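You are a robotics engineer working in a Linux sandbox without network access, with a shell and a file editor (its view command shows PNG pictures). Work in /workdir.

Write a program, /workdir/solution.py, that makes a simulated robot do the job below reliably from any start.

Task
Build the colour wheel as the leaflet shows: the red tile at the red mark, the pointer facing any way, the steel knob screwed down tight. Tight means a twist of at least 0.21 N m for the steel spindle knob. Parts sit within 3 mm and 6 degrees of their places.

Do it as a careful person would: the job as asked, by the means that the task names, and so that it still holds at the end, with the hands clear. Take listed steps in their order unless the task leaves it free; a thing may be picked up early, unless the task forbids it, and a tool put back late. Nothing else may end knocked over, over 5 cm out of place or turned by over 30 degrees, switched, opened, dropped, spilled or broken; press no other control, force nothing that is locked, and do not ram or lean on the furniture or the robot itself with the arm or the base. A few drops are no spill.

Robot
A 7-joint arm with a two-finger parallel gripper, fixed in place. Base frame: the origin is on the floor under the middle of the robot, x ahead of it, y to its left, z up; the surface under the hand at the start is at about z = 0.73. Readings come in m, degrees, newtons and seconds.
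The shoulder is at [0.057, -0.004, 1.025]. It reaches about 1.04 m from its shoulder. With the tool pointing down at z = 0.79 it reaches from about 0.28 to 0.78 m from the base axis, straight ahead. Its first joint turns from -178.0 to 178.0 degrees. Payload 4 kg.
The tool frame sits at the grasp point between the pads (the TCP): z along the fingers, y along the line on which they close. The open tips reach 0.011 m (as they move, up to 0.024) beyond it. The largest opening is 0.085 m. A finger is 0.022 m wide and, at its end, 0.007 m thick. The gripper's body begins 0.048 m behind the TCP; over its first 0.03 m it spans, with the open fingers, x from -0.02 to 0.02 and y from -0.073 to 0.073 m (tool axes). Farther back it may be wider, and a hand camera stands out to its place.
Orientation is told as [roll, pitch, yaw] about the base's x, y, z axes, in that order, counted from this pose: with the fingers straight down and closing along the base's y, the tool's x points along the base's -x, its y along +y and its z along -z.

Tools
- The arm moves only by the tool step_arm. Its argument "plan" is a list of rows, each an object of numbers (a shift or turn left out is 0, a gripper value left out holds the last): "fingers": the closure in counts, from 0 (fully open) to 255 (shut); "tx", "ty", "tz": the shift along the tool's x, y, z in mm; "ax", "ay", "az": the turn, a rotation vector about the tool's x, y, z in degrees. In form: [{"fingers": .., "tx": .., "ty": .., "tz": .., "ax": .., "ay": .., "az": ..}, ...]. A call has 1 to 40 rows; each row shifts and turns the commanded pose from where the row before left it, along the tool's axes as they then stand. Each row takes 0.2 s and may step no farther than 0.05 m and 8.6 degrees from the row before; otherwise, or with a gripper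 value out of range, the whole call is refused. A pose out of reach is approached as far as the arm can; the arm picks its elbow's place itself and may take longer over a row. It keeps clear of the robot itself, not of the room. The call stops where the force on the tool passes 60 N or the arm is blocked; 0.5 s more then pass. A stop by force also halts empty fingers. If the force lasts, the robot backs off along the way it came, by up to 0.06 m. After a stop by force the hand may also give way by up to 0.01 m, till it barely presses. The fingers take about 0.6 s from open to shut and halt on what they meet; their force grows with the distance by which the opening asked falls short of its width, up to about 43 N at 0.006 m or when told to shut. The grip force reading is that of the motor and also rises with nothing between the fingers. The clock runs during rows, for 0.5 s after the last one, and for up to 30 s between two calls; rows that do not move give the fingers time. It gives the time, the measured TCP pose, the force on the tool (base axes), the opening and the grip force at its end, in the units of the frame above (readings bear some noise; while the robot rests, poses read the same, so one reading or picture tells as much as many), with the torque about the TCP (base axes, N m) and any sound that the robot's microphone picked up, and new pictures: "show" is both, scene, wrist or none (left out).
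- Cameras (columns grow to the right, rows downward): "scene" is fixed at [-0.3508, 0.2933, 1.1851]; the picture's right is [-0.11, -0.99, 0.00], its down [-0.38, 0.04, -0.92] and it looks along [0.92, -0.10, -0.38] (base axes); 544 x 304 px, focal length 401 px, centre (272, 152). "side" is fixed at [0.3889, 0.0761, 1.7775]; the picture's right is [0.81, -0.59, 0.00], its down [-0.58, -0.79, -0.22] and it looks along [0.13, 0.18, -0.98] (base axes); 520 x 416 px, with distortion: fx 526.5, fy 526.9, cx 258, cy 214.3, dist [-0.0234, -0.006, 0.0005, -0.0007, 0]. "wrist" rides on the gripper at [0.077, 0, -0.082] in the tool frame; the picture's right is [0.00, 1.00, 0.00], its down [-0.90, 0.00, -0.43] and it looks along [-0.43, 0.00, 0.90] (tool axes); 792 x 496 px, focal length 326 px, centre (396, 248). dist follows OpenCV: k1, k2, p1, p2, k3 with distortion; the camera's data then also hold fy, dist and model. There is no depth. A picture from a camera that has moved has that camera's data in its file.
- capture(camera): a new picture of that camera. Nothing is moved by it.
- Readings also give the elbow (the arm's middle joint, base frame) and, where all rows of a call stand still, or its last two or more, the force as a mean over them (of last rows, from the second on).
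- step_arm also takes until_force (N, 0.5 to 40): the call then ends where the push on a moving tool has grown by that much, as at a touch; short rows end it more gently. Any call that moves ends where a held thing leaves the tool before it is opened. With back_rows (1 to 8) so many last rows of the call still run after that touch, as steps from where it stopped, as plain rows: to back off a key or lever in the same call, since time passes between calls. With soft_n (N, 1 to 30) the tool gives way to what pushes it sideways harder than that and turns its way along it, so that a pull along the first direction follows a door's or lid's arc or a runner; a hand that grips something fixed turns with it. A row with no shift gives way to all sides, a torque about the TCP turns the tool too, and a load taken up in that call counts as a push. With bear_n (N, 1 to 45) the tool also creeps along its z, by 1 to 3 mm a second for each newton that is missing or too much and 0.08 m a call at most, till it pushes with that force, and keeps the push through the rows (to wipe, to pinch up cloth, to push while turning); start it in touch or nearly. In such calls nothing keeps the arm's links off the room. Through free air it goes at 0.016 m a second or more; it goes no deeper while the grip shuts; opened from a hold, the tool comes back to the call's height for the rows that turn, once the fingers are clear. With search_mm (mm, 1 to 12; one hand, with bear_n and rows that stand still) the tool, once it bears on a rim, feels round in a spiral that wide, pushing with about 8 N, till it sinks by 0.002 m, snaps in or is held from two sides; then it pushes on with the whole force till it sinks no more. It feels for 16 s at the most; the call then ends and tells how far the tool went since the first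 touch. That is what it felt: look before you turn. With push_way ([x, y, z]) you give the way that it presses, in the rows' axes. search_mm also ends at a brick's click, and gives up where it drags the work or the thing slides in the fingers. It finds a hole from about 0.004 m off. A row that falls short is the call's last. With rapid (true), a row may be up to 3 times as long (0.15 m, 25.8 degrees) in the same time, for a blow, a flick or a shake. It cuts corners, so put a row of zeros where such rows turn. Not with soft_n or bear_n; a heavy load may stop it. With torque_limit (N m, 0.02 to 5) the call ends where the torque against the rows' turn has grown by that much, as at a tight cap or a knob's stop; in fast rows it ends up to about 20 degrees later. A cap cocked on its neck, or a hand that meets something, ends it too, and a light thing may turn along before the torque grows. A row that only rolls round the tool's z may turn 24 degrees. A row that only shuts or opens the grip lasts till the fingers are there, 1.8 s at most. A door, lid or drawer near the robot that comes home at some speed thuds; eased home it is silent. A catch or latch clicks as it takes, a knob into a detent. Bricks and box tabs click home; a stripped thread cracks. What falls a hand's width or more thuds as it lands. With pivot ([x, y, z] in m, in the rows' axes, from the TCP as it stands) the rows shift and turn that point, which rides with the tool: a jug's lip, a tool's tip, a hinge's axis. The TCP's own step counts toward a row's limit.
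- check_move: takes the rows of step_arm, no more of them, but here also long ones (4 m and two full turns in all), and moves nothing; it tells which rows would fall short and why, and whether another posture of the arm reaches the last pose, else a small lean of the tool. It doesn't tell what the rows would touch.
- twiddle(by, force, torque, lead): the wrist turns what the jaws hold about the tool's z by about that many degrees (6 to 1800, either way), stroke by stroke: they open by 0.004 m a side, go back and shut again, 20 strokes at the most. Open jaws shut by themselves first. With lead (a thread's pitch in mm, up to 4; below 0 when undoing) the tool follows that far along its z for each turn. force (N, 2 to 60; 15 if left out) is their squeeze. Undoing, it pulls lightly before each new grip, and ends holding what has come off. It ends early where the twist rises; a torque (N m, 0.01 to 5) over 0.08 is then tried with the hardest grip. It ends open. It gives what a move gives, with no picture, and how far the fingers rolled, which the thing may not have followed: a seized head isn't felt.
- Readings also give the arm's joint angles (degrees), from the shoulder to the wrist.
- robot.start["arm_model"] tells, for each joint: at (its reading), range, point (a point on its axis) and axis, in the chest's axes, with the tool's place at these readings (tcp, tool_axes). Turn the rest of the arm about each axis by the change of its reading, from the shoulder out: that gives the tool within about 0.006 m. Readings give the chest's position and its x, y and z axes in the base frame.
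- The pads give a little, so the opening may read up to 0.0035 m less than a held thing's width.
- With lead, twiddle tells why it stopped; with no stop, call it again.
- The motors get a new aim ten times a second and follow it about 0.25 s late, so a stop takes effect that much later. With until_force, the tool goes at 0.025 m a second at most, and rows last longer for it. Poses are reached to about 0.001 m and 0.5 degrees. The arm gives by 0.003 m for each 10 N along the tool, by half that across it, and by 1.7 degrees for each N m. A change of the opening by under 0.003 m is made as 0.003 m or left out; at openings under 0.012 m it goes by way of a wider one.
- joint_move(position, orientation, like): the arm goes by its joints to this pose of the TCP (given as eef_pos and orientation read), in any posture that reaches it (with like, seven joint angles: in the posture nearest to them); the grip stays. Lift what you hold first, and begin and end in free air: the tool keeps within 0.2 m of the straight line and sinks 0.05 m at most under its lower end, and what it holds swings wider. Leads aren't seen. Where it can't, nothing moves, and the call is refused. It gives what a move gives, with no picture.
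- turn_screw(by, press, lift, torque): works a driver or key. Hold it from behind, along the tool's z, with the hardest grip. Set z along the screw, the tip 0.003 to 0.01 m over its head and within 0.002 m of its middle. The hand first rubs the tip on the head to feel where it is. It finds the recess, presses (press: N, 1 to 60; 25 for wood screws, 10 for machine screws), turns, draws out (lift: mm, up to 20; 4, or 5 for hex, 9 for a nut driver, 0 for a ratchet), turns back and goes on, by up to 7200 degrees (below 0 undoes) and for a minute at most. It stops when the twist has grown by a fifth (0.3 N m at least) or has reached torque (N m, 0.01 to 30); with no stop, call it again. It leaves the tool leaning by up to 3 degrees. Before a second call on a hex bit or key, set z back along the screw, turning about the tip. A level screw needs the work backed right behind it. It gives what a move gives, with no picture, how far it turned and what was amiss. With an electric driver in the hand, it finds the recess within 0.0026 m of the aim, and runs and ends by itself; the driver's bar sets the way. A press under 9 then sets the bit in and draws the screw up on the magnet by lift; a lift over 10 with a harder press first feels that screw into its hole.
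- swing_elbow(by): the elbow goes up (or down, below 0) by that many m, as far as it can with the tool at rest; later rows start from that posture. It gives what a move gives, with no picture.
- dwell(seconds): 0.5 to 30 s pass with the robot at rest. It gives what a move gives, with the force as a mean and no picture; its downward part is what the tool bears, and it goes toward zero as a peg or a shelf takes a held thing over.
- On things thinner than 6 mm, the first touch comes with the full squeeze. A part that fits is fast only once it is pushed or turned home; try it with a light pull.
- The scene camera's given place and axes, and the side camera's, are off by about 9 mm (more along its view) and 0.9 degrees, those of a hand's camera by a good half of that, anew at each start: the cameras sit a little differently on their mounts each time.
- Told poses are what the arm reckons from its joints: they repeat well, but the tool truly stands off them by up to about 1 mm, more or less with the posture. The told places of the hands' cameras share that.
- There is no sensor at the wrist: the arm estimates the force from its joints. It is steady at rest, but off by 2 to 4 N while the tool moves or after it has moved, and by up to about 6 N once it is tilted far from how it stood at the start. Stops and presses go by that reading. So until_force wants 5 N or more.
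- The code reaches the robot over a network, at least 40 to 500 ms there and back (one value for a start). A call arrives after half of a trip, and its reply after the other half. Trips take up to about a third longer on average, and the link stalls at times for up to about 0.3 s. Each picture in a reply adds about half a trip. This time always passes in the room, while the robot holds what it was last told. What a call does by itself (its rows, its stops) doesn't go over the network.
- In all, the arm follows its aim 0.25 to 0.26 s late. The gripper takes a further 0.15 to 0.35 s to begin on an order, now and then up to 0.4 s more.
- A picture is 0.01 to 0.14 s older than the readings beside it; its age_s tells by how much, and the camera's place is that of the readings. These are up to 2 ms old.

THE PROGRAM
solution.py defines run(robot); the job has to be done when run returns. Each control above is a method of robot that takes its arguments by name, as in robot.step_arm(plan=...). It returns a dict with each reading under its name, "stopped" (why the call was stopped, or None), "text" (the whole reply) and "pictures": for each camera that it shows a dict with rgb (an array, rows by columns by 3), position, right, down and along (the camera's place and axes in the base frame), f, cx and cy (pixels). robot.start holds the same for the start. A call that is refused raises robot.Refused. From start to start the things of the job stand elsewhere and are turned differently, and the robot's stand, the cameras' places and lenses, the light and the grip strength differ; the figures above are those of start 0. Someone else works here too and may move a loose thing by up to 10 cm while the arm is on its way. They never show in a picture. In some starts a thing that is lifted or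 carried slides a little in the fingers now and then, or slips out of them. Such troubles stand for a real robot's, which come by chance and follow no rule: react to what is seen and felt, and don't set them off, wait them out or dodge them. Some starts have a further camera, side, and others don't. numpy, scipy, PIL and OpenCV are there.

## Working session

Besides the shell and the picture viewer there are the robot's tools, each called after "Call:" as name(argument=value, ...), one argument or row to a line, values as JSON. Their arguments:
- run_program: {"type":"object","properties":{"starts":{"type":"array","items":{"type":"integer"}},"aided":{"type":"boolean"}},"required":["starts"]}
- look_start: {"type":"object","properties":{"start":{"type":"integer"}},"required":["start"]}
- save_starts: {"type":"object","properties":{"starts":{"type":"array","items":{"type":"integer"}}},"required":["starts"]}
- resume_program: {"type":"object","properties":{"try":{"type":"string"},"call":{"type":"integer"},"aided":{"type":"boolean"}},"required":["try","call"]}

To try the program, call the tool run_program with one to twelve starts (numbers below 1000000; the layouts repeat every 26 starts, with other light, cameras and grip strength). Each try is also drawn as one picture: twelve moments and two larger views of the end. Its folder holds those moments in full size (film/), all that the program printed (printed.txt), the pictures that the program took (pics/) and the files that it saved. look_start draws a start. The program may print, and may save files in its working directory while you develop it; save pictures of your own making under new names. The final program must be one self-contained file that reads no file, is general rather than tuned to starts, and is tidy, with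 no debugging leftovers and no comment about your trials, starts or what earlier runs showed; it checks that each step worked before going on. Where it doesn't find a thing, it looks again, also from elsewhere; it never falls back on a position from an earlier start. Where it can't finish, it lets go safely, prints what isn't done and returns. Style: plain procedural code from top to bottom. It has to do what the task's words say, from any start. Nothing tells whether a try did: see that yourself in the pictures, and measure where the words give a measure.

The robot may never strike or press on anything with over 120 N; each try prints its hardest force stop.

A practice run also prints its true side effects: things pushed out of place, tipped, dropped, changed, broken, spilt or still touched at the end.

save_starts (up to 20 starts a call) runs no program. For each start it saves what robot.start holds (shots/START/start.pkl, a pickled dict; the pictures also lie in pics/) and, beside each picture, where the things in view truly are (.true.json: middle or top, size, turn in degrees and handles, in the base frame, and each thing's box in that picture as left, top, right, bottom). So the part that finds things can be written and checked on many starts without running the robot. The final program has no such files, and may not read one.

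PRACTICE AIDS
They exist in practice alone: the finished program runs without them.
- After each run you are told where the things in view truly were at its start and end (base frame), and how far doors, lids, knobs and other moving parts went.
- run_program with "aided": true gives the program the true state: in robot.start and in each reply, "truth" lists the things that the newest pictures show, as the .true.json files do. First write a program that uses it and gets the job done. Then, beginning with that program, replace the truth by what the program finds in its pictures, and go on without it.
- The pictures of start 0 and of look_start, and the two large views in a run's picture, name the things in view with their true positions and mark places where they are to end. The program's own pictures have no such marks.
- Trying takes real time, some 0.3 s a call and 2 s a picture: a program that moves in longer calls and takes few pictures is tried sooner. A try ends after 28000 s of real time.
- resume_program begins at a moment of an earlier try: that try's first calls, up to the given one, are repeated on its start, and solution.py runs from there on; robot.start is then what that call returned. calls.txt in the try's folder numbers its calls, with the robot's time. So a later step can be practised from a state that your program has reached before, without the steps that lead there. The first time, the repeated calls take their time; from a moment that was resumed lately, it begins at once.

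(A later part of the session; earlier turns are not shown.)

```bash
cd /workdir; cat src/b_vision.py
```

```text
# ---------------------------------------------------------------- fitting shapes to pictures

def view_of(reading, mounting):
    picture, tool = reading['pictures']['wrist'], tool_of(reading)
    return dict(image=cv2.GaussianBlur(picture['rgb'].astype(np.float32), (0, 0), 0.7),
                tool=tool, camera=tool @ mounting, f=picture['f'],
                centre=np.array([picture['cx'], picture['cy']]) - 0.5,
                boxes=finger_boxes(reading['width']))


def project(view, points):
    local = moved(inverse(view['camera']), points)
    return view['centre'] + view['f'] * local[..., :2] / np.maximum(local[..., 2:], 1e-3)


def sample(image, pixels):
    pixels = pixels.astype(np.float32).reshape(len(pixels), -1, 2)
    return cv2.remap(image, pixels[..., 0], pixels[..., 1], cv2.INTER_LINEAR,
                     borderMode=cv2.BORDER_REPLICATE)


def in_sight(view, points, margin=0.0015):
    """Which points fall inside the picture without being hidden by the hand."""
    back = inverse(view['tool'])
    eye = moved(back, view['camera'][:3, 3])
    rays = moved(back, points) - eye + 1e-9
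    a = (view['boxes'][:, None, 0] - margin - eye) / rays
    b = (view['boxes'][:, None, 1] + margin - eye) / rays
    enter, leave = np.minimum(a, b).max(-1), np.maximum(a, b).min(-1)
    pixels = project(view, points)
    inside = (pixels > 3).all(1) & (pixels < np.array(view['image'].shape[1::-1]) - 4).all(1)
    return inside & ~((enter < leave) & (enter < 1)).any(0)


def shape_edges(view, shape, pose):
    """Points and directions on the edges a view shows. Kind: 0 outline, 1 crease, 2 mark."""
    eye = moved(inverse(pose), view['camera'][:3, 3])
    pixels = project(view, moved(pose, shape['corners'])).astype(np.float32)
    hull = cv2.convexHull(pixels, returnPoints=False).ravel()
    pieces = [(*along_loop(shape['corners'][hull], shape['count']), 0)]
    if abs(eye[2]) > shape['height'] / 2 + 0.2 * np.linalg.norm(eye):
        near, scale = np.array([1, 1, np.sign(eye[2])]), view['f'] / np.linalg.norm(eye)
        face, crease, shoulder = shape['rims']
        facing = np.cross(unit(eye - crease[0]), crease[1])[:, 2]
        side = facing * shape['height'] * scale > 3
        wide = (facing + abs(unit(eye)[2])) * shape['bevel'] * scale > 1.3
        pieces += [(at[seen] * near + UP * shape['foot'] * (eye[2] < 0), way[seen], 1)
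                   for (at, way), seen in ((face, wide), (crease, side & ~wide), (shoulder, side & wide))]
        pieces += [(at * near, way, 2) for at, way in shape['marks']]
    at, way = (np.vstack([piece[k] for piece in pieces]) for k in (0, 1))
    kind = np.concatenate([np.full(len(piece[0]), piece[2]) for piece in pieces])
    return moved(pose, at), way @ pose[:3, :3].T, kind


def edge_offsets(view, pixels, normals, reach):
    """How far along each normal the picture has an edge (in pixels), and how strong it is."""
    steps = np.arange(-reach - 1.5, reach + 1.6, 0.5)
    profile = sample(view['image'], pixels[:, None] + steps[:, None] * normals[:, None])
    change = profile[:, 2:] - profile[:, :-2]
    slope = np.maximum(0, -change.sum(2)) if view.get('lighter_inside') else np.linalg.norm(change, axis=2)
    left, middle, right, steps = slope[:, :-2], slope[:, 1:-1], slope[:, 2:], steps[2:-2]
    peaks = middle * (middle >= left) * (middle >= right)
    k = (np.sqrt(peaks) * np.exp(-0.7 * (steps / reach) ** 2)).argmax(1)
    left, middle, right, peaks = (a[np.arange(len(k)), k] for a in (left, middle, right, peaks))
    fine = 0.25 * (right - left) / np.maximum(2 * middle - left - right, 1e-6)
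    return steps[k] + np.clip(fine, -0.25, 0.25), peaks


def edge_terms(view, shape, pose, reach):
    """The mismatch of a shape's edges with one picture, as weighted least-squares terms."""
    points, way, kind = shape_edges(view, shape, pose)
    seen = in_sight(view, points)
    if seen.sum() < 8:
        return None
    points, way, kind = points[seen], way[seen], kind[seen]
    pixels = project(view, points)
    normals = unit(project(view, points + 1e-4 * way) - pixels)[:, ::-1] * [1, -1]
    offset, strength = edge_offsets(view, pixels, normals, reach)
    weight = np.clip(strength / 12, 0, 1) ** 2 / (1 + (offset / (0.3 * reach)) ** 2) ** 2
    weight *= np.where(kind == 1, 0.4, 1) / max(1, reach / 2) ** 2
    local = moved(inverse(view['camera']), points)
    slope = np.c_[normals, -(normals * local[:, :2]).sum(1) / local[:, 2]] * view['f'] / local[:, 2:]
    return dict(points=points, slope=slope @ view['camera'][:3, :3].T, offset=offset, weight=weight,
                support=np.clip(strength / 10, 0, 1) / (1 + (offset / 0.9) ** 2),
                kind=kind, share=seen.mean())


def edge_support(view, shape, pose):
    terms = edge_terms(view, shape, pose, 2)
    return terms['support'].mean() if terms else 0


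def slopes_about(terms, point):
    return np.c_[terms['slope'], np.cross(terms['points'] - point, terms['slope'])]


def fit(views, shape, pose, reaches, slack):
    """Moves a shape onto the pictures' edges. Slack is the first pose's doubt (m, radians)."""
    first, stiffness = pose, 1 / np.square(slack)
    for reach in reaches:
        matrix, pull = np.diag(stiffness), stiffness * pose_gap(pose, first)
        for terms in filter(None, (edge_terms(view, shape, pose, reach) for view in views)):
            slopes = slopes_about(terms, pose[:3, 3])
            matrix = matrix + slopes.T @ (slopes * terms['weight'][:, None])
            pull = pull + slopes.T @ (terms['weight'] * terms['offset'])
        pose = nudged(pose, np.linalg.solve(matrix, pull))
    return pose


def pad_terms(views, reach):
    """The mismatch of the light strips on the open fingers' sides, which all views show alike."""
    blend = dict(views[-1], image=np.mean([view['image'] for view in views], 0),
                 boxes=np.empty((0, 2, 3)), lighter_inside=True)
    strips = [blend['tool'] @ frame(np.c_[Y, UP, X], PAD_PLACE * [1, side, 1]) for side in (-1, 1)]
    found = filter(None, (edge_terms(blend, PAD_STRIP, strip, reach) for strip in strips))
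    return [dict(terms, weight=100 * terms['weight']) for terms in found]


def calibrate(job, views, reaches, with_pads):
    """Fits the camera's true mounting together with the level poses of the base and the board."""
    stiffness = 1 / np.square([0.004] * 3 + [0.006] * 3 + [0.01, 0.01, 0.01, 0.05] * 2)
    for reach in reaches:
        matrix, pull = np.diag(stiffness), np.zeros(14)
        pull[:6] = stiffness[:6] * pose_gap(np.eye(4), inverse(job['mounting']) @ CAMERA)
        groups = []
        for view in views:
            view['camera'] = view['tool'] @ job['mounting']
            groups += [(edge_terms(view, BASE, job['base'], reach), view['camera'], 6, job['base']),
                       (edge_terms(view, BOARD, job['board'], reach), view['camera'], 10, job['board'])]
        if with_pads:
            groups += [(terms, views[-1]['camera'], None, None) for terms in pad_terms(views, reach)]
        for terms, camera, column, pose in groups:
            if terms:
                slopes = np.zeros((len(terms['offset']), 14))
                slopes[:, :6] = -slopes_about(terms, camera[:3, 3]) @ np.kron(np.eye(2), camera[:3, :3])
                if column:
                    slopes[:, column:column + 4] = slopes_about(terms, pose[:3, 3])[:, [0, 1, 2, 5]]
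                matrix += slopes.T @ (slopes * terms['weight'][:, None])
                pull += slopes.T @ (terms['weight'] * terms['offset'])
        step = np.linalg.solve(matrix, pull)
        job['mounting'] = job['mounting'] @ nudged(np.eye(4), step[:6])
        for body, (x, y, z, yaw) in zip(('base', 'board'), step[6:].reshape(2, 4)):
            job[body] = nudged(job[body], np.array([x, y, z, 0, 0, yaw]))
    for view in views:
        view['camera'] = view['tool'] @ job['mounting']


# ---------------------------------------------------------------- finding things in pictures

def flattened(view, image, plane, size, cell):
    """A picture as it falls on a plane: columns run along the plane's x, rows along its y."""
    lens = np.array([[view['f'], 0, view['centre'][0]], [0, view['f'], view['centre'][1]], [0, 0, 1]])
    grid = np.array([[cell, 0, -cell * size[0] / 2], [0, cell, -cell * size[1] / 2], [0, 0, 1]])
    warp = lens @ (inverse(view['camera']) @ plane)[:3, [0, 1, 3]] @ grid
    flat = cv2.warpPerspective(image, warp, size, flags=cv2.INTER_LINEAR | cv2.WARP_INVERSE_MAP)
    depth = warp[2, 0] * np.arange(size[0]) + warp[2, 1] * np.arange(size[1])[:, None] + warp[2, 2]
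    return flat * np.float32(depth > 0.02)[..., None]


def peaks(score, count, least, apart):
    """The best few cells of a score map, each as (column, row)."""
    score, found = score.copy(), []
    while len(found) < count and score.max() > least:
        row, column = np.unravel_index(score.argmax(), score.shape)
        found.append((int(column), int(row)))
        cv2.circle(score, found[-1], apart, -1, -1)
    return found


def spot_plate(view):
    """The place of a round plate of the base's size, as a level pose, or None."""
    cell, size, plate = 0.003, (360, 360), dict(BASE, marks=[])
    plane = shift(np.r_[view['tool'][:2, 3], TABLE_HEIGHT + 0.02])
    flat = cv2.GaussianBlur(flattened(view, view['image'], plane, size, cell), (0, 0), 1)
    change = (cv2.Sobel(flat, -1, 1, 0) + 1j * cv2.Sobel(flat, -1, 0, 1)) / 8
    edges = (change ** 2).sum(2) / ((abs(change) ** 2).sum(2) + 25)
    spokes = (np.arange(-40, 41) + 1j * np.arange(-40, 41)[:, None]) * cell
    hoop = (abs(abs(spokes) - BASE['radius']) < 0.005) * np.exp(2j * np.angle(spokes))
    hoop /= abs(hoop).sum()
    votes = sum(cv2.filter2D(np.float32(part(edges)), -1, part(hoop)) for part in (np.real, np.imag))
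    for found in peaks(votes, 4, 0.2, 10):
        pose = plane @ shift(np.r_[(np.array(found) - size[0] / 2) * cell, -0.003])
        pose = fit([view], plate, pose, [8, 6, 4, 3, 2], [0.01] * 3 + [1e-4] * 3)
        terms = edge_terms(view, plate, pose, 2)
        if terms and terms['share'] > 0.45 and terms['support'].mean() > 0.4:
            return pose
    return None


def turned_to_mark(view, plate):
    """A plate's pose turned so that its x points at the red mark, or None if that doesn't show."""
    circle = moved(plate, at_height(ring(0.096, 180), BASE['height'] / 2))
    red, green, blue = sample(view['image'], project(view, circle))[:, 0].T
    redness = (red - np.maximum(green, blue) - abs(green - blue)).clip(0) * in_sight(view, circle)
    redness = sum(np.roll(redness, k) for k in range(-2, 3)) / 5
    return plate @ frame(turn(UP, 2 * redness.argmax())) if redness.max() > 25 else None


def balance(job, view):
    """Adds a view's exposure, judged by the board's tan, and the pixels that the hand leaves free."""
    spots = board_spots(job, 0.02, 0.01)
    spots = spots[in_sight(view, spots)]
    if len(spots) > 40:
        job['gain'] = np.median(sample(view['image'], project(view, spots))[:, 0], 0) / COLOURS['board']
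    codes, index = np.unique(np.int32(view['image'] / 4) @ [4096, 64, 1], return_inverse=True)
    view['tones'] = np.c_[codes // 4096, codes // 64 % 64, codes % 64] * 4 + 2
    view['gain'], view['index'] = job['gain'], index.reshape(view['image'].shape[:2])
    view['board'], view['table'] = (oddness(view, name, view['tones']) for name in ('board', 'table'))
    view['free'] = np.ones(view['image'].shape[:2], np.float32)
    for corners in box_corners(view['boxes'] + [[-0.002], [0.002]]):
        pixels = project(view, moved(view['tool'], corners)).astype(np.int32)
        cv2.fillConvexPoly(view['free'], cv2.convexHull(pixels), 0)


def board_spots(job, spacing, margin):
    """A grid of points on the board's top, clear of its edges and of the base."""
    x, y = (np.arange(margin - half, half - margin, spacing) for half in BOARD['outline'].max(0))
    spots = moved(job['board'], at_height(np.dstack(np.meshgrid(x, y)).reshape(-1, 2), BOARD['height'] / 2))
    return spots[np.linalg.norm(spots - job['base'][:3, 3], axis=1) > BASE['radius'] + margin]


def oddness(view, name, colours):
    """How unlikely colours are for a surface in this view, given shade, glare and overexposure."""
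    spread, glare = SHEEN[name]
    shade, gloss = (a.reshape(-1, 1) for a in np.meshgrid(np.linspace(-3.6, 2.1, 20), np.arange(-1, 7) * 0.7))
    light = np.power(COLOURS[name], 2.2) * np.exp(spread * shade)
    looks = np.minimum(np.maximum(light + glare * gloss, light / 2) ** (1 / 2.2) * view['gain'], 255)
    colours, looks = np.float32(colours / 7), np.float32(looks / 7)
    rarity = np.float32((looks ** 2).sum(1) + (shade ** 2 + abs(gloss)).ravel())
    return (rarity - 2 * colours @ looks.T).min(-1) + (colours ** 2).sum(-1)


def colour_mask(view, name):
    """From 0 to 1 for each pixel: how much more it looks like the part than like board or table."""
    bare = np.minimum(view['board'], view['table']).clip(max=14)
    return (1 / (1 + np.exp((oddness(view, name, view['tones']) - bare).clip(max=60) / 3)))[view['index']]


def colour_share(views, masks, plane, size, cell):
    """For each cell of a plane, the share of the views that show the colour there."""
    total = sum(flattened(view, mask, plane, size, cell) for view, mask in zip(views, masks))
    return total[..., 0] / np.maximum(total[..., 1], 1)


def stencil(shape, yaw, cell):
    """A filter that answers to a patch of the shape's outline standing out from its surround."""
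    reach = int(shape['radius'] / cell) + 6
    inside = np.zeros((2 * reach + 1, 2 * reach + 1), np.uint8)
    corners = shape['outline'] @ turn(UP, yaw)[:2, :2].T / cell + reach
    cv2.fillConvexPoly(inside, np.int32(corners * 16), 1, shift=4)
    around = cv2.dilate(inside, np.ones((3, 3)), iterations=3) - inside
    return np.float32(inside / inside.sum() - around / around.sum())


def patches(job, views, name, centre, half):
    """Level poses around a place at which the views agree on the part's colour and outline."""
    shape, cell = SHAPES[name], 0.002
    plane = frame(job['board'][:3, :3], np.r_[centre[:2], job['board'][2, 3]])
    size = (int(2 * half[0] / cell), int(2 * half[1] / cell))
    yaws = range(0, 360, 15) if name in TILES else range(0, 180, 10) if name == 'pointer' else [0]
    face = 0 if name == 'spacer' else shape['height'] / 2
    best, source = np.full(size[::-1], -1, np.float32), np.zeros((size[1], size[0], 2))
    masks = [np.dstack([colour_mask(view, name) * view['free'], view['free']]) for view in views]
    for level in np.array([-0.003, 0.0045, 0.0115, 0.02, 0.036]) + shape['height'] / 2:
        share = colour_share(views, masks, plane @ shift(UP * (level + face)), size, cell)
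        for yaw in yaws:
            match = cv2.filter2D(share, -1, stencil(shape, yaw, cell), borderType=cv2.BORDER_CONSTANT)
            source[match > best] = level, yaw
            best = np.maximum(best, match)
    spots = (np.indices(size[::-1])[::-1].transpose(1, 2, 0) - np.array(size) / 2) * cell
    outside = abs(spots + (inverse(job['board']) @ plane)[:2, 3]) - BOARD['outline'].max(0)
    best *= np.clip(1.2 - outside.max(2) / 0.15, 0.4, 1)
    return [plane @ frame(turn(UP, source[row, column, 1]), np.r_[spots[row, column], source[row, column, 0]])
            for column, row in peaks(best, 6, 0.07, 10)]


def likeness(views, name, pose):
    """From 0 to 1: how well the pictures bear out the part's edges, holes and plain colour at a pose."""
    shape, scores, shares = SHAPES[name], [], []
    kin = [name] + [other for other in TILES if other != name and name in TILES]
    for view in views:
        own = fit([view], shape, pose, [2, 2], [0.0003] * 3 + [1e-4] * 3)
        terms = edge_terms(view, shape, own, 2)
        eye = moved(inverse(own), view['camera'][:3, 3])
        face = 0 if name == 'spacer' else np.sign(eye[2]) * shape['height'] / 2
        spots = moved(own, at_height(along_loop(shape['outline'] * 0.72, 24)[0], face))
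        spots = spots[in_sight(view, spots)]
        if terms and terms['share'] > 0.3 and len(spots):
            edges, holes = terms['support'], terms['support'][terms['kind'] == 2]
            colours = sample(view['image'], project(view, spots))[:, 0]
            usual = np.median(colours, 0)
            mottle = 0 if name == 'spacer' else np.median(np.linalg.norm(colours - usual, axis=1))
            odd = [min(30, oddness(view, other, usual)) for other in kin]
            scores.append([edges.mean(), holes.mean() if len(holes) else edges.mean(), mottle] + odd)
            shares.append(terms['share'])
    if len(scores) < np.clip(len(views), 1, 2):
        return 0.0
    edges, holes, mottle, *odd = np.average(scores, 0, shares)
    doubt = max(0, odd[0] - 6) / 40 + (odd[0] - min(odd)) / 6 + max(0, mottle - 10) / 40
    return (0.7 * edges + 0.3 * holes) * np.exp(-doubt)


def tipped(job, name, pose):
    """Starts for a fit: a level pose, and the same leaning, lying or hanging over the board's edge."""
    shape, middle = SHAPES[name], pose[:3, 3]
    leans = [90] if name == 'spacer' else [18] if name in TILES + ['pointer'] else [32]
    ways = range(0, 180, 30) if name == 'spacer' else range(0, 360, 60)
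    starts = [pose] + [about(middle, turn(UP, way) @ X, lean) @ pose for lean in leans for way in ways]
    for out in np.array([X, -X, Y, -Y]) @ job['board'][:3, :3].T:
        beyond = middle @ out - (moved(job['board'], BOARD['corners']) @ out).max()
        if -0.01 < beyond < shape['radius']:
            span = beyond + ((moved(pose, shape['corners']) - middle) @ out).max() - 0.003
            lean = np.degrees(np.arcsin(BOARD['height'] / max(span, 0.013)))
            start = about(middle, np.cross(UP, out), lean) @ pose
            sunk = job['board'][2, 3] - BOARD['height'] / 2 - moved(start, shape['corners'])[:, 2].min()
            starts += [shift(UP * sunk + out * aside) @ start for aside in (-0.003, 0.003)]
    return starts


def best_fit(views, name, starts):
    shape, slack = SHAPES[name], [0.004] * 3 + [0.2] * 3
    rough = [fit(views, shape, start, [9, 7, 5, 4, 3], slack) for start in starts]
    rough.sort(key=lambda pose: -likeness(views, name, pose))
    fine = [fit(views, shape, pose, [6, 5, 4, 3, 3, 2, 2], slack) for pose in rough[:3]]
    return max(fine, key=lambda pose: likeness(views, name, pose))


def clearest(views, name, pose):
    """Up to three views that show the part at this pose well, the nearest first."""
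    corners = moved(pose, SHAPES[name]['corners'])
    clear = [view for view in views if in_sight(view, corners).mean() > 0.7]
    return sorted(clear, key=lambda view: np.linalg.norm((view['camera'] - pose)[:3, 3] * [2, 2, 1]))[:3]
```

```bash
cd /workdir; cat src/c_motion.py src/d_find.py
```

```text
# ---------------------------------------------------------------- where the hand can go

def arm_of(start):
    model, chest = start['arm_model'], frame(np.array(start['chest axes']).T, start['chest position'])
    tool = chest @ frame(Rotation.from_matrix(np.array(model['tool_axes']).T).as_matrix(), model['tcp'])
    points = moved(chest, np.array(model['point']))
    return dict(at=np.array(model['at']), range=np.array(model['range']), tool=tool, points=points,
                axes=unit(np.array(model['axis'])) @ chest[:3, :3].T,
                shoulder=np.r_[points[0, :2], points[1, 2]], wrist=moved(inverse(tool), points[5]))


def forward(arm, joints):
    """The tool's pose at these joint angles, and a point on each joint's axis and its direction."""
    pose, points, axes = np.eye(4), [], []
    for point, axis, degrees in zip(arm['points'], arm['axes'], joints - arm['at']):
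        points.append(moved(pose, point))
        axes.append(pose[:3, :3] @ axis)
        pose = pose @ about(point, axis, degrees)
    return pose @ arm['tool'], np.array(points), np.array(axes)


def bearing(arm, point):
    x, y = point[:2] - arm['shoulder'][:2]
    return np.degrees(np.arctan2(y, x))


def overreach(arm, pose):
    """The shift by which a pose lies beyond the stretched arm."""
    out = moved(pose, arm['wrist']) - arm['shoulder']
    return unit(out) * max(0, np.linalg.norm(out) - ARM_SPAN)


def posture(arm, pose):
    """Joint angles for a pose, with the elbow up and clear of the joints' limits, or None."""
    if overreach(arm, pose).any():
        return None
    joints = np.array([bearing(arm, moved(pose, arm['wrist'])), 50, 0, 60, 0, 70, 0])
    x, y = (forward(arm, joints)[0][:3, :3].T @ pose[:3, 0])[:2]
    joints[6], free = -np.degrees(np.arctan2(y, x)), [0, 1, 3, 4, 5, 6]
    for _ in range(30):
        reached, points, axes = forward(arm, joints)
        gap = pose_gap(reached, pose) * np.repeat([1, 0.3], 3)
        if np.linalg.norm(gap) < 3e-4:
            joints = (joints + 180) % 360 - 180
            inside = (joints > arm['range'][:, 0] + 8) & (joints < arm['range'][:, 1] - 8)
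            return joints if inside.all() and joints[5] > 15 else None
        slopes = np.c_[np.cross(axes, reached[:3, 3] - points), 0.3 * axes][free]
        step = np.degrees(slopes @ np.linalg.solve(slopes.T @ slopes + 1e-5 * np.eye(6), gap))
        joints[free] += step * min(1, 20 / abs(step).max())
    return None


def floor_under(job, points):
    """The height of the table, the board or the base at each point."""
    heights = np.full(len(points), job['board'][2, 3] - BOARD['height'] / 2)
    on_board = (abs(moved(inverse(job['board']), points)[:, :2]) < BOARD['outline'].max(0)).all(1)
    on_base = np.linalg.norm(points[:, :2] - job['base'][:2, 3], axis=1) < BASE['radius']
    heights[on_board] += BOARD['height']
    heights[on_base] = job['base'][2, 3] + BASE['height'] / 2
    return heights


def obstacles(job, without=None):
    """Everything that stands up from the floor, as balls: rows of x, y, z and radius."""
    spindle = np.outer(BASE['height'] / 2 + np.linspace(0, SPINDLE_LENGTH - 0.003, 30), UP)
    pegs = at_height(PEGS, PEG_LENGTH - TILE['height'] / 2 - 0.003)
    groups = [(job['base'], spindle, 0.004), (job['base'], BASE['skin'], 0),
              (job['board'], BOARD['skin'], 0), (np.eye(4), job['clutter'], 0.008)]
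    groups += [(seat(job['base'], name), pegs, 0.003) for name in TILES]
    groups += [(job['board'] @ shift(place), POINTER_REST['skin'], 0.001) for place in REST_PLACES]
    groups += [(pose, SHAPES[name]['skin'], 0.001) for name, pose in job['parts'].items()
               if name not in (without, job['held'])]
    return np.vstack([np.c_[moved(pose, points), np.full(len(points), radius)]
                      for pose, points, radius in groups])


def clearance(job, balls, boxes, pose):
    """The least gap, up to 0.02, between boxes that ride on the tool and the floor or the balls."""
    corners = moved(pose, box_corners(boxes).reshape(-1, 3))
    gap = min(0.02, (corners[:, 2] - floor_under(job, corners)).min())
    local = moved(inverse(pose), balls[:, :3])
    near = ((local > boxes[:, 0].min(0) - 0.03) & (local < boxes[:, 1].max(0) + 0.03)).all(1)
    outside = np.maximum(boxes[:, None, 0] - local[near], local[near] - boxes[:, None, 1])
    return (np.linalg.norm(np.maximum(outside, 0), axis=2) - balls[near, 3]).min(initial=gap)


# ---------------------------------------------------------------- moving

def take_note(job, reading):
    """Keeps a reading. The aim is what the arm was last told, unless it has stayed far from that."""
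    job['reading'], job['tool'] = reading, tool_of(reading)
    gap = pose_gap(job['aim'], job['tool'])
    if np.linalg.norm(gap[3:]) > 0.025:
        log('  rebase', reading['stopped'], mm(gap), reading['ft_force'])  #DEV
        job['aim'] = job['tool']
    elif np.linalg.norm(gap[:3]) > 0.004:
        log('  rebase', reading['stopped'], mm(gap), reading['ft_force'], level=2)  #DEV
        job['aim'] = shift(gap[:3]) @ job['aim']
    if job['held'] and (reading['width'] < job['held_width'] / 2 or 'left the tool' in reading['text']):
        print('The', job['held'], 'part has slipped out of the fingers.')
        job['parts'][job['held']] = job['tool'] @ job['hold']
        job['held'] = None
    return reading['stopped']


def glide(job, goals, stride=0.035, **options):
    """Steps the tool through poses in straight lines. Returns why it was stopped, or None."""
    poses = [job['aim']]
    for goal in goals:
        first, gap = poses[-1], pose_gap(poses[-1], goal)
        count = 1 + int(max(np.linalg.norm(gap[:3]) / stride, np.linalg.norm(gap[3:]) / np.radians(8)))
        poses += [nudged(first, gap * (k + 1) / count) for k in range(count)]
    for start in range(0, len(poses) - 1, 40):
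        stretch = poses[start:start + 41]
        steps = [pose_gap(np.eye(4), inverse(a) @ b) for a, b in zip(stretch, stretch[1:])]
        plan = [dict(zip(('tx', 'ty', 'tz', 'ax', 'ay', 'az'), np.r_[1000 * step[:3], np.degrees(step[3:])].tolist()))
                for step in steps]
        reading = job['robot'].step_arm(plan=plan, **options)
        job['aim'] = stretch[-1]
        if reading['stopped']:
            way = [nudged(a, pose_gap(a, b) * k / 8) for a, b in zip(stretch, stretch[1:]) for k in range(9)]
            job['aim'] = min(way, key=lambda pose: distance(pose, tool_of(reading)))
        if take_note(job, reading) or distance(job['tool'], stretch[-1]) > 0.01:
            return reading['stopped'] or 'out of reach'
    return None


def settle(job, goal):
    """Goes to a pose and makes up for what the arm stays short of it."""
    glide(job, [goal], stride=0.004)
    for _ in range(2):
        log('  settle', mm(pose_gap(goal, job['tool'])), level=2)  #DEV
        if np.linalg.norm(pose_gap(job['tool'], goal)[:2]) < 0.0004:
            break
        job['aim'] = frame(job['aim'][:3, :3], job['tool'][:3, 3])
        glide(job, [goal] * 2)


def set_fingers(job, opening):
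    counts = int(np.clip(round(255 * (1 - opening / FULL_OPENING)), 0, 255))
    take_note(job, job['robot'].step_arm(plan=[{'fingers': counts}, {}, {}]))


def picture(job):
    take_note(job, job['robot'].step_arm(plan=[{}], show='wrist'))
    return view_of(job['reading'], job['mounting'])


def jump(job, goal):
    """Goes to a pose by the joints, which also puts the elbow up. Tells whether it got there."""
    robot, joints = job['robot'], posture(job['arm'], goal)
    if joints is None:
        return False
    orientation = Rotation.from_matrix(goal[:3, :3] @ FINGERS_DOWN).as_euler('xyz', degrees=True)
    try:
        reading = robot.joint_move(position=goal[:3, 3].tolist(), orientation=orientation.tolist(),
                                   like=joints.tolist())
    except robot.Refused:
        return False
    job['aim'] = goal
    return not take_note(job, reading)


def route(job, goal, margin):
    """Poses that lead up, across and down to a goal, no higher than needed to keep the margin."""
    arm, start, balls = job['arm'], job['aim'], obstacles(job)
    boxes = hand_boxes(job['reading']['width'])
    if job['held']:
        boxes = np.vstack([boxes, box_around(job['held'], job['hold'])])
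    first, last = np.array(job['reading']['joint angles']), posture(arm, goal)
    count = 2 + int(max(distance(start, goal) / 0.03, abs(last - first).max() / 7))
    line = [start] + [frame(forward(arm, first + share * (last - first))[0][:3, :3],
                            start[:3, 3] + share * (goal - start)[:3, 3])
                      for share in np.arange(1, count) / count] + [goal]
    for level in min(start[2, 3], goal[2, 3]) + np.arange(0, 0.3, 0.012):
        way = [shift(UP * max(0, level - pose[2, 3])) @ pose for pose in line]
        way = [shift(-overreach(arm, pose)) @ pose for pose in way]
        if all(clearance(job, balls, boxes, shift(-UP * margin) @ pose) > 0.014 for pose in way):
            break
    log('  route level', round(level, 3), 'joints', np.round(first), 'want', np.round(last), level=2)  #DEV
    return way[:1] * 3 + way[1:] + way[-1:] * 2 + [goal]


def travel(job, goal):
    """Goes to a pose, by a higher way if it is held up. Tells whether it got there with its load."""
    load, margin = job['held'], 0
    for _ in range(4):
        if posture(job['arm'], goal) is None:
            break
        stopped = glide(job, route(job, goal, margin))
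        if not stopped or job['held'] != load:
            return not stopped
        log('  travel stopped', stopped)  #DEV
        margin += 0.03 * (stopped != 'out of reach')
    return False


def look_pose(job, target, yaw, reach, slant):
    """A pose that shows the target from about that far, and that slant from the vertical.

    Yaw counts from the side that faces the robot; the wrist can't roll through 0.
    """
    arm, balls = job['arm'], obstacles(job)
    axes = turn(UP, bearing(arm, target) + yaw) @ turn(Y, 17 - slant) @ FINGERS_DOWN
    sideways = turn(UP, bearing(arm, target) - 90) @ X
    for extra in np.arange(0, 0.25, 0.03):
        pose = frame(axes, target - axes @ (CAMERA[:3, 3] + (reach + extra) * (turn(Y, -17) @ UP)))
        for lean in (0, 5, 10, -10, 15, 20, -20, 25, 30, 35, 40, 45, 50):
            leaning = about(target, sideways, lean) @ pose
            joints = posture(arm, leaning)
            if joints is not None and joints[3] > 25:
                if clearance(job, balls, hand_boxes(FULL_OPENING), leaning) > 0.018:
                    return leaning
                break
    return None


def look(job, target, stances):
    """Views of a target, one for each stance (yaw, reach, slant) that the arm can take."""
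    views = []
    for stance in stances:
        pose = look_pose(job, target, *stance)
        if pose is not None and travel(job, pose):
            if not job['held'] and job['reading']['width'] < FULL_OPENING - 0.003:
                set_fingers(job, FULL_OPENING)
            views.append(picture(job))
            balance(job, views[-1])
    return views


# ---------------------------------------------------------------- getting to know the scene

def spot_base(job, view):
    """The base's rough pose from a view and, if need be, from further ones. None if it isn't there."""
    plate = spot_plate(view)
    if plate is None:
        return None
    base = turned_to_mark(view, plate)
    for yaw in (-60, -300, -150):
        if base is None:
            for view in look(job, plate[:3, 3], [(yaw, 0.36, 5)]):
                closer = spot_plate(view)
                base = None if closer is None else turned_to_mark(view, closer)
    return base


def find_base(job):
    """Sweeps the camera round from high up till it sees the base. Tells whether it has."""
    arm = job['arm']
    first = bearing(arm, job['tool'][:3, 3])
    for radius, yaw in ((0.58, -60), (0.58, -300), (0.42, -120)):
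        for swing in (0, -30, 30, 60, 90, 0, -60, -90):
            place = arm['shoulder'] + turn(UP, first + swing) @ X * radius
            pose = frame(turn(UP, first + swing + yaw) @ turn(Y, 5) @ FINGERS_DOWN, place)
            if jump(job, pose) or travel(job, pose):
                base = spot_base(job, picture(job))
                if base is not None:
                    job['base'], job['board'] = base, base @ inverse(BASE_ON_BOARD)
                    return True
    return False


def calibrate_camera(job):
    """Looks at the base from all sides to learn its pose and how the camera sits on the hand."""
    views = []
    for stance in ((-45, 0.34, 15), (-135, 0.32, 25), (-225, 0.32, 25), (-315, 0.34, 15),
                   (-270, 0.22, 42), (-180, 0.22, 10), (-90, 0.22, 42)):
        views += look(job, job['base'][:3, 3], [stance])
        calibrate(job, views, [20, 14, 10, 7, 4, 3], with_pads=False)
    calibrate(job, views, [14, 12, 10, 8, 6, 4, 3, 2, 2], with_pads=True)
    for view in views:
        balance(job, view)
    return views


def follow_base(job, view):
    """The base as a view shows it, or None if it has been moved and had to be found anew."""
    known = job['base']
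    base = fit([view], BASE, known, [6, 4, 3, 2, 2], [0.001, 0.001, 0.0001, 1e-4, 1e-4, 0.002])
    log(' base', mm(pose_gap(known, base)), round(edge_support(view, BASE, base), 2), level=2)  #DEV
    if edge_support(view, BASE, base) > 0.25 and distance(base, known) < 0.0012:
        return base
    for yaw in (-50, -310, -140):
        views = look(job, known[:3, 3], [(yaw, 0.34, 5)])
        base = spot_base(job, views[0]) if views else None
        if base is not None:
            views += look(job, base[:3, 3], [(-120, 0.28, 15), (-270, 0.28, 15)])
            base[2, 3] = known[2, 3]
            job['base'] = fit(views, BASE, base, [10, 7, 4, 3, 2, 2], [0.005, 0.005, 1e-4, 1e-4, 1e-4, 0.1])
            job['parts'].update({name: seat(job['base'], name) for name in job['done']})
            break
    log(' base moved', mm(pose_gap(known, job['base'])))  #DEV
    return None


def sweep(job, places, yaws):
    """Wide views of places that are given on the board's plane."""
    return [view for x, y in places for view in
            look(job, moved(job['board'], np.array([x, y, 0])), [(yaw, 0.32, 22) for yaw in yaws])]


def map_clutter(job, views):
    """Notes what stands around the board: where the table is covered, up to a height that is seen free."""
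    cell, size, board = 0.01, (90, 110), job['board']
    table = board @ shift(-UP * BOARD['height'] / 2)
    spots = (np.indices(size[::-1])[::-1].transpose(1, 2, 0) - np.array(size) / 2) * cell
    masks = [np.dstack([cv2.erode((view['table'] < 8)[view['index']] * view['free'], np.ones((3, 3))), view['free']])
             for view in views]
    bare = colour_share(views, masks, table, size, cell) > 0.4
    bare = cv2.morphologyEx(np.uint8(bare), cv2.MORPH_OPEN, np.ones((2, 2)))
    bare |= (abs(spots) < BOARD['outline'].max(0) + 0.015).all(2)
    for name, pose in job['parts'].items():
        bare |= np.linalg.norm(spots - (inverse(board) @ pose)[:2, 3], axis=2) < SHAPES[name]['radius'] + 0.015
    top = cv2.fillConvexPoly(np.zeros_like(bare), cv2.convexHull(cv2.findNonZero(bare)), 1)
    filled = (bare == 0) & (cv2.erode(top, np.ones((7, 7))) > 0)
    tallest = 0.04 + 1.75 * cell * cv2.distanceTransform(1 - bare, cv2.DIST_L2, 3)
    open_table, points = cv2.erode(bare, np.ones((3, 3))), []
    for level in np.arange(0, 0.27, 0.012):
        places = moved(table, at_height(spots[filled], level))
        seen_through = np.zeros(len(places), bool)
        for view, mask in zip(views, masks):
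            eye = view['camera'][:3, 3]
            beyond = eye + (places - eye) * (eye[2] - table[2, 3]) / max(eye[2] - table[2, 3] - level, 1e-3)
            cells = moved(inverse(table), beyond)[:, :2] / cell + np.array(size) / 2
            plain = sample(np.minimum(view['table'], view['board'])[view['index']], project(view, places)) < 8
            seen_through |= in_sight(view, places) & (plain & (sample(open_table, cells) > 0))[:, 0]
        filled[filled] = ~seen_through & (level < tallest[filled])
        points.append(moved(table, at_height(spots[filled], level)))
        if not filled.any():
            break
    job['clutter'] = np.vstack(points)


def propped(job, name, pose):
    """Whether the board's edge, the base or another part is near enough to hold a part up."""
    balls = obstacles(dict(job, clutter=np.empty((0, 3))), name)
    low, high = box_around(name, np.eye(4))[0]
    local = moved(inverse(pose), balls[:, :3])
    return (np.linalg.norm(local - local.clip(low, high), axis=1) - balls[:, 3]).min() < 0.003


def at_rest(job, views, name, pose):
    """A fitted pose with its likeness, set flat on the floor where the pictures allow that."""
    shape, score = SHAPES[name], likeness(views, name, pose)
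    axis = pose[:3, 2] * np.sign(pose[2, 2] + 1e-9)
    flat = unit(axis * [1, 1, 0]) if tilt(pose) > 65 else UP
    options = [(score * (1 if propped(job, name, pose) else 0.7), 0, pose)]
    if angle(axis, flat) < 30:
        level = about(pose[:3, 3], unit(np.cross(axis, flat)), angle(axis, flat)) @ pose
        gap = moved(level, shape['corners'])[:, 2].min() - floor_under(job, level[None, :3, 3])[0]
        bonus = 0.1 if angle(axis, flat) < 6 else 0.04
        if abs(gap) < 0.008:
            landed = fit(views, shape, shift(-UP * gap) @ level, [6, 4, 3, 2, 2], [0.004] * 2 + [1e-4] * 3 + [0.2])
            options.append((likeness(views, name, landed), bonus, landed))
        if gap > 0.002 and propped(job, name, level):
            raised = fit(views, shape, level, [6, 4, 3, 2, 2], [0.004] * 3 + [1e-4, 1e-4, 0.2])
            options.append((likeness(views, name, raised), bonus / 2, raised))
    score, _, pose = max(options, key=lambda option: option[0] + option[1])
    return score, pose


def sightings(job, views, name, centre, half):
    """Possible poses of a part around a place, as (likeness, name, pose). It stops at a sure one."""
    guesses = patches(job, views, name, centre, half)
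    if name in job['parts']:
        guesses.insert(0, job['parts'][name])
    found = []
    for guess in guesses:
        clear = clearest(views, name, guess)
        if len(clear) >= 2:
            score, pose = at_rest(job, clear, name, best_fit(clear, name, tipped(job, name, guess)))
            found.append((score, name, pose))
            if score > 0.75:
                break
    return found


def identify(job, views, names, centre, half, least):
    """Notes the poses of the parts that are found around a place, and returns their names.

    Where two parts lay claim to one place, it goes to the one that fits it better.
    """
    found, taken = [each for name in names for each in sightings(job, views, name, centre, half)], []
    for score, name, pose in sorted(found, key=lambda each: -each[0]):
        clear = clearest(views, name, pose)
        rivals = {other: place for other, place in job['parts'].items()
                  if other != name and distance(place, pose) < 0.008}
        if score > least and name not in taken and not any(
                other in taken + job['done'] or likeness(clear, other, best_fit(clear, other, [place])) > score
                for other, place in rivals.items()):
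            log(' seen', name, round(score, 2), versus(job, name, pose), list(rivals), level=1 if score < 0.55 or rivals else 2)  #DEV
            job['parts'] = {other: place for other, place in job['parts'].items() if other not in rivals}
            job['parts'][name] = pose
            taken.append(name)
    if len(taken) < len(names): log(' unseen', [(n, round(max([s for s, m, _ in found if m == n], default=0), 2)) for n in names if n not in taken])  #DEV
    return taken


def survey(job, views, names):
    identify(job, views, names, job['board'][:3, 3], (0.36, 0.48), 0.3)


def check_neighbours(job, views, name):
    """Brings the poses of the parts near this one up to date."""
    centre = job['parts'][name]
    for other, pose in list(job['parts'].items()):
        clear = clearest(views, other, pose)
        if other not in job['done'] + [name] and len(clear) >= 2 and distance(pose, centre) < 0.16:
            score, pose = at_rest(job, clear, other, best_fit(clear, other, [pose]))
            if score > 0.6:
                job['parts'][other] = pose
            else:
                identify(job, clear, [other], pose[:3, 3], (0.15, 0.15), 0.5)


def locate(job, name):
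    """Gets a part's pose from two close views, and searches when it is gone. Tells whether it has it."""
    for attempt in range(6):
        twist = 17 * attempt
        if name in job['parts']:
            centre = job['parts'][name][:3, 3]
            views = look(job, centre, [(-45 - twist, 0.19, 30), (-315 + twist, 0.19, 30)])
            if identify(job, views, [name], centre, (0.16, 0.16), 0.52 - 0.025 * attempt):
                if np.linalg.norm(job['parts'][name][:3, 3] - centre) < 0.04:
                    check_neighbours(job, views, name)
                    return True
                continue
            del job['parts'][name]
            survey(job, look(job, centre, [(-290 + twist, 0.3, 15), (-70 - twist, 0.3, 15)]), [name])
        if name not in job['parts']:
            places = [(x, y) for x in (-0.12, 0.14) for y in (-0.27, 0, 0.27)]
            survey(job, sweep(job, places, (-50 - twist, -140 - twist)), [name])
    return False
```

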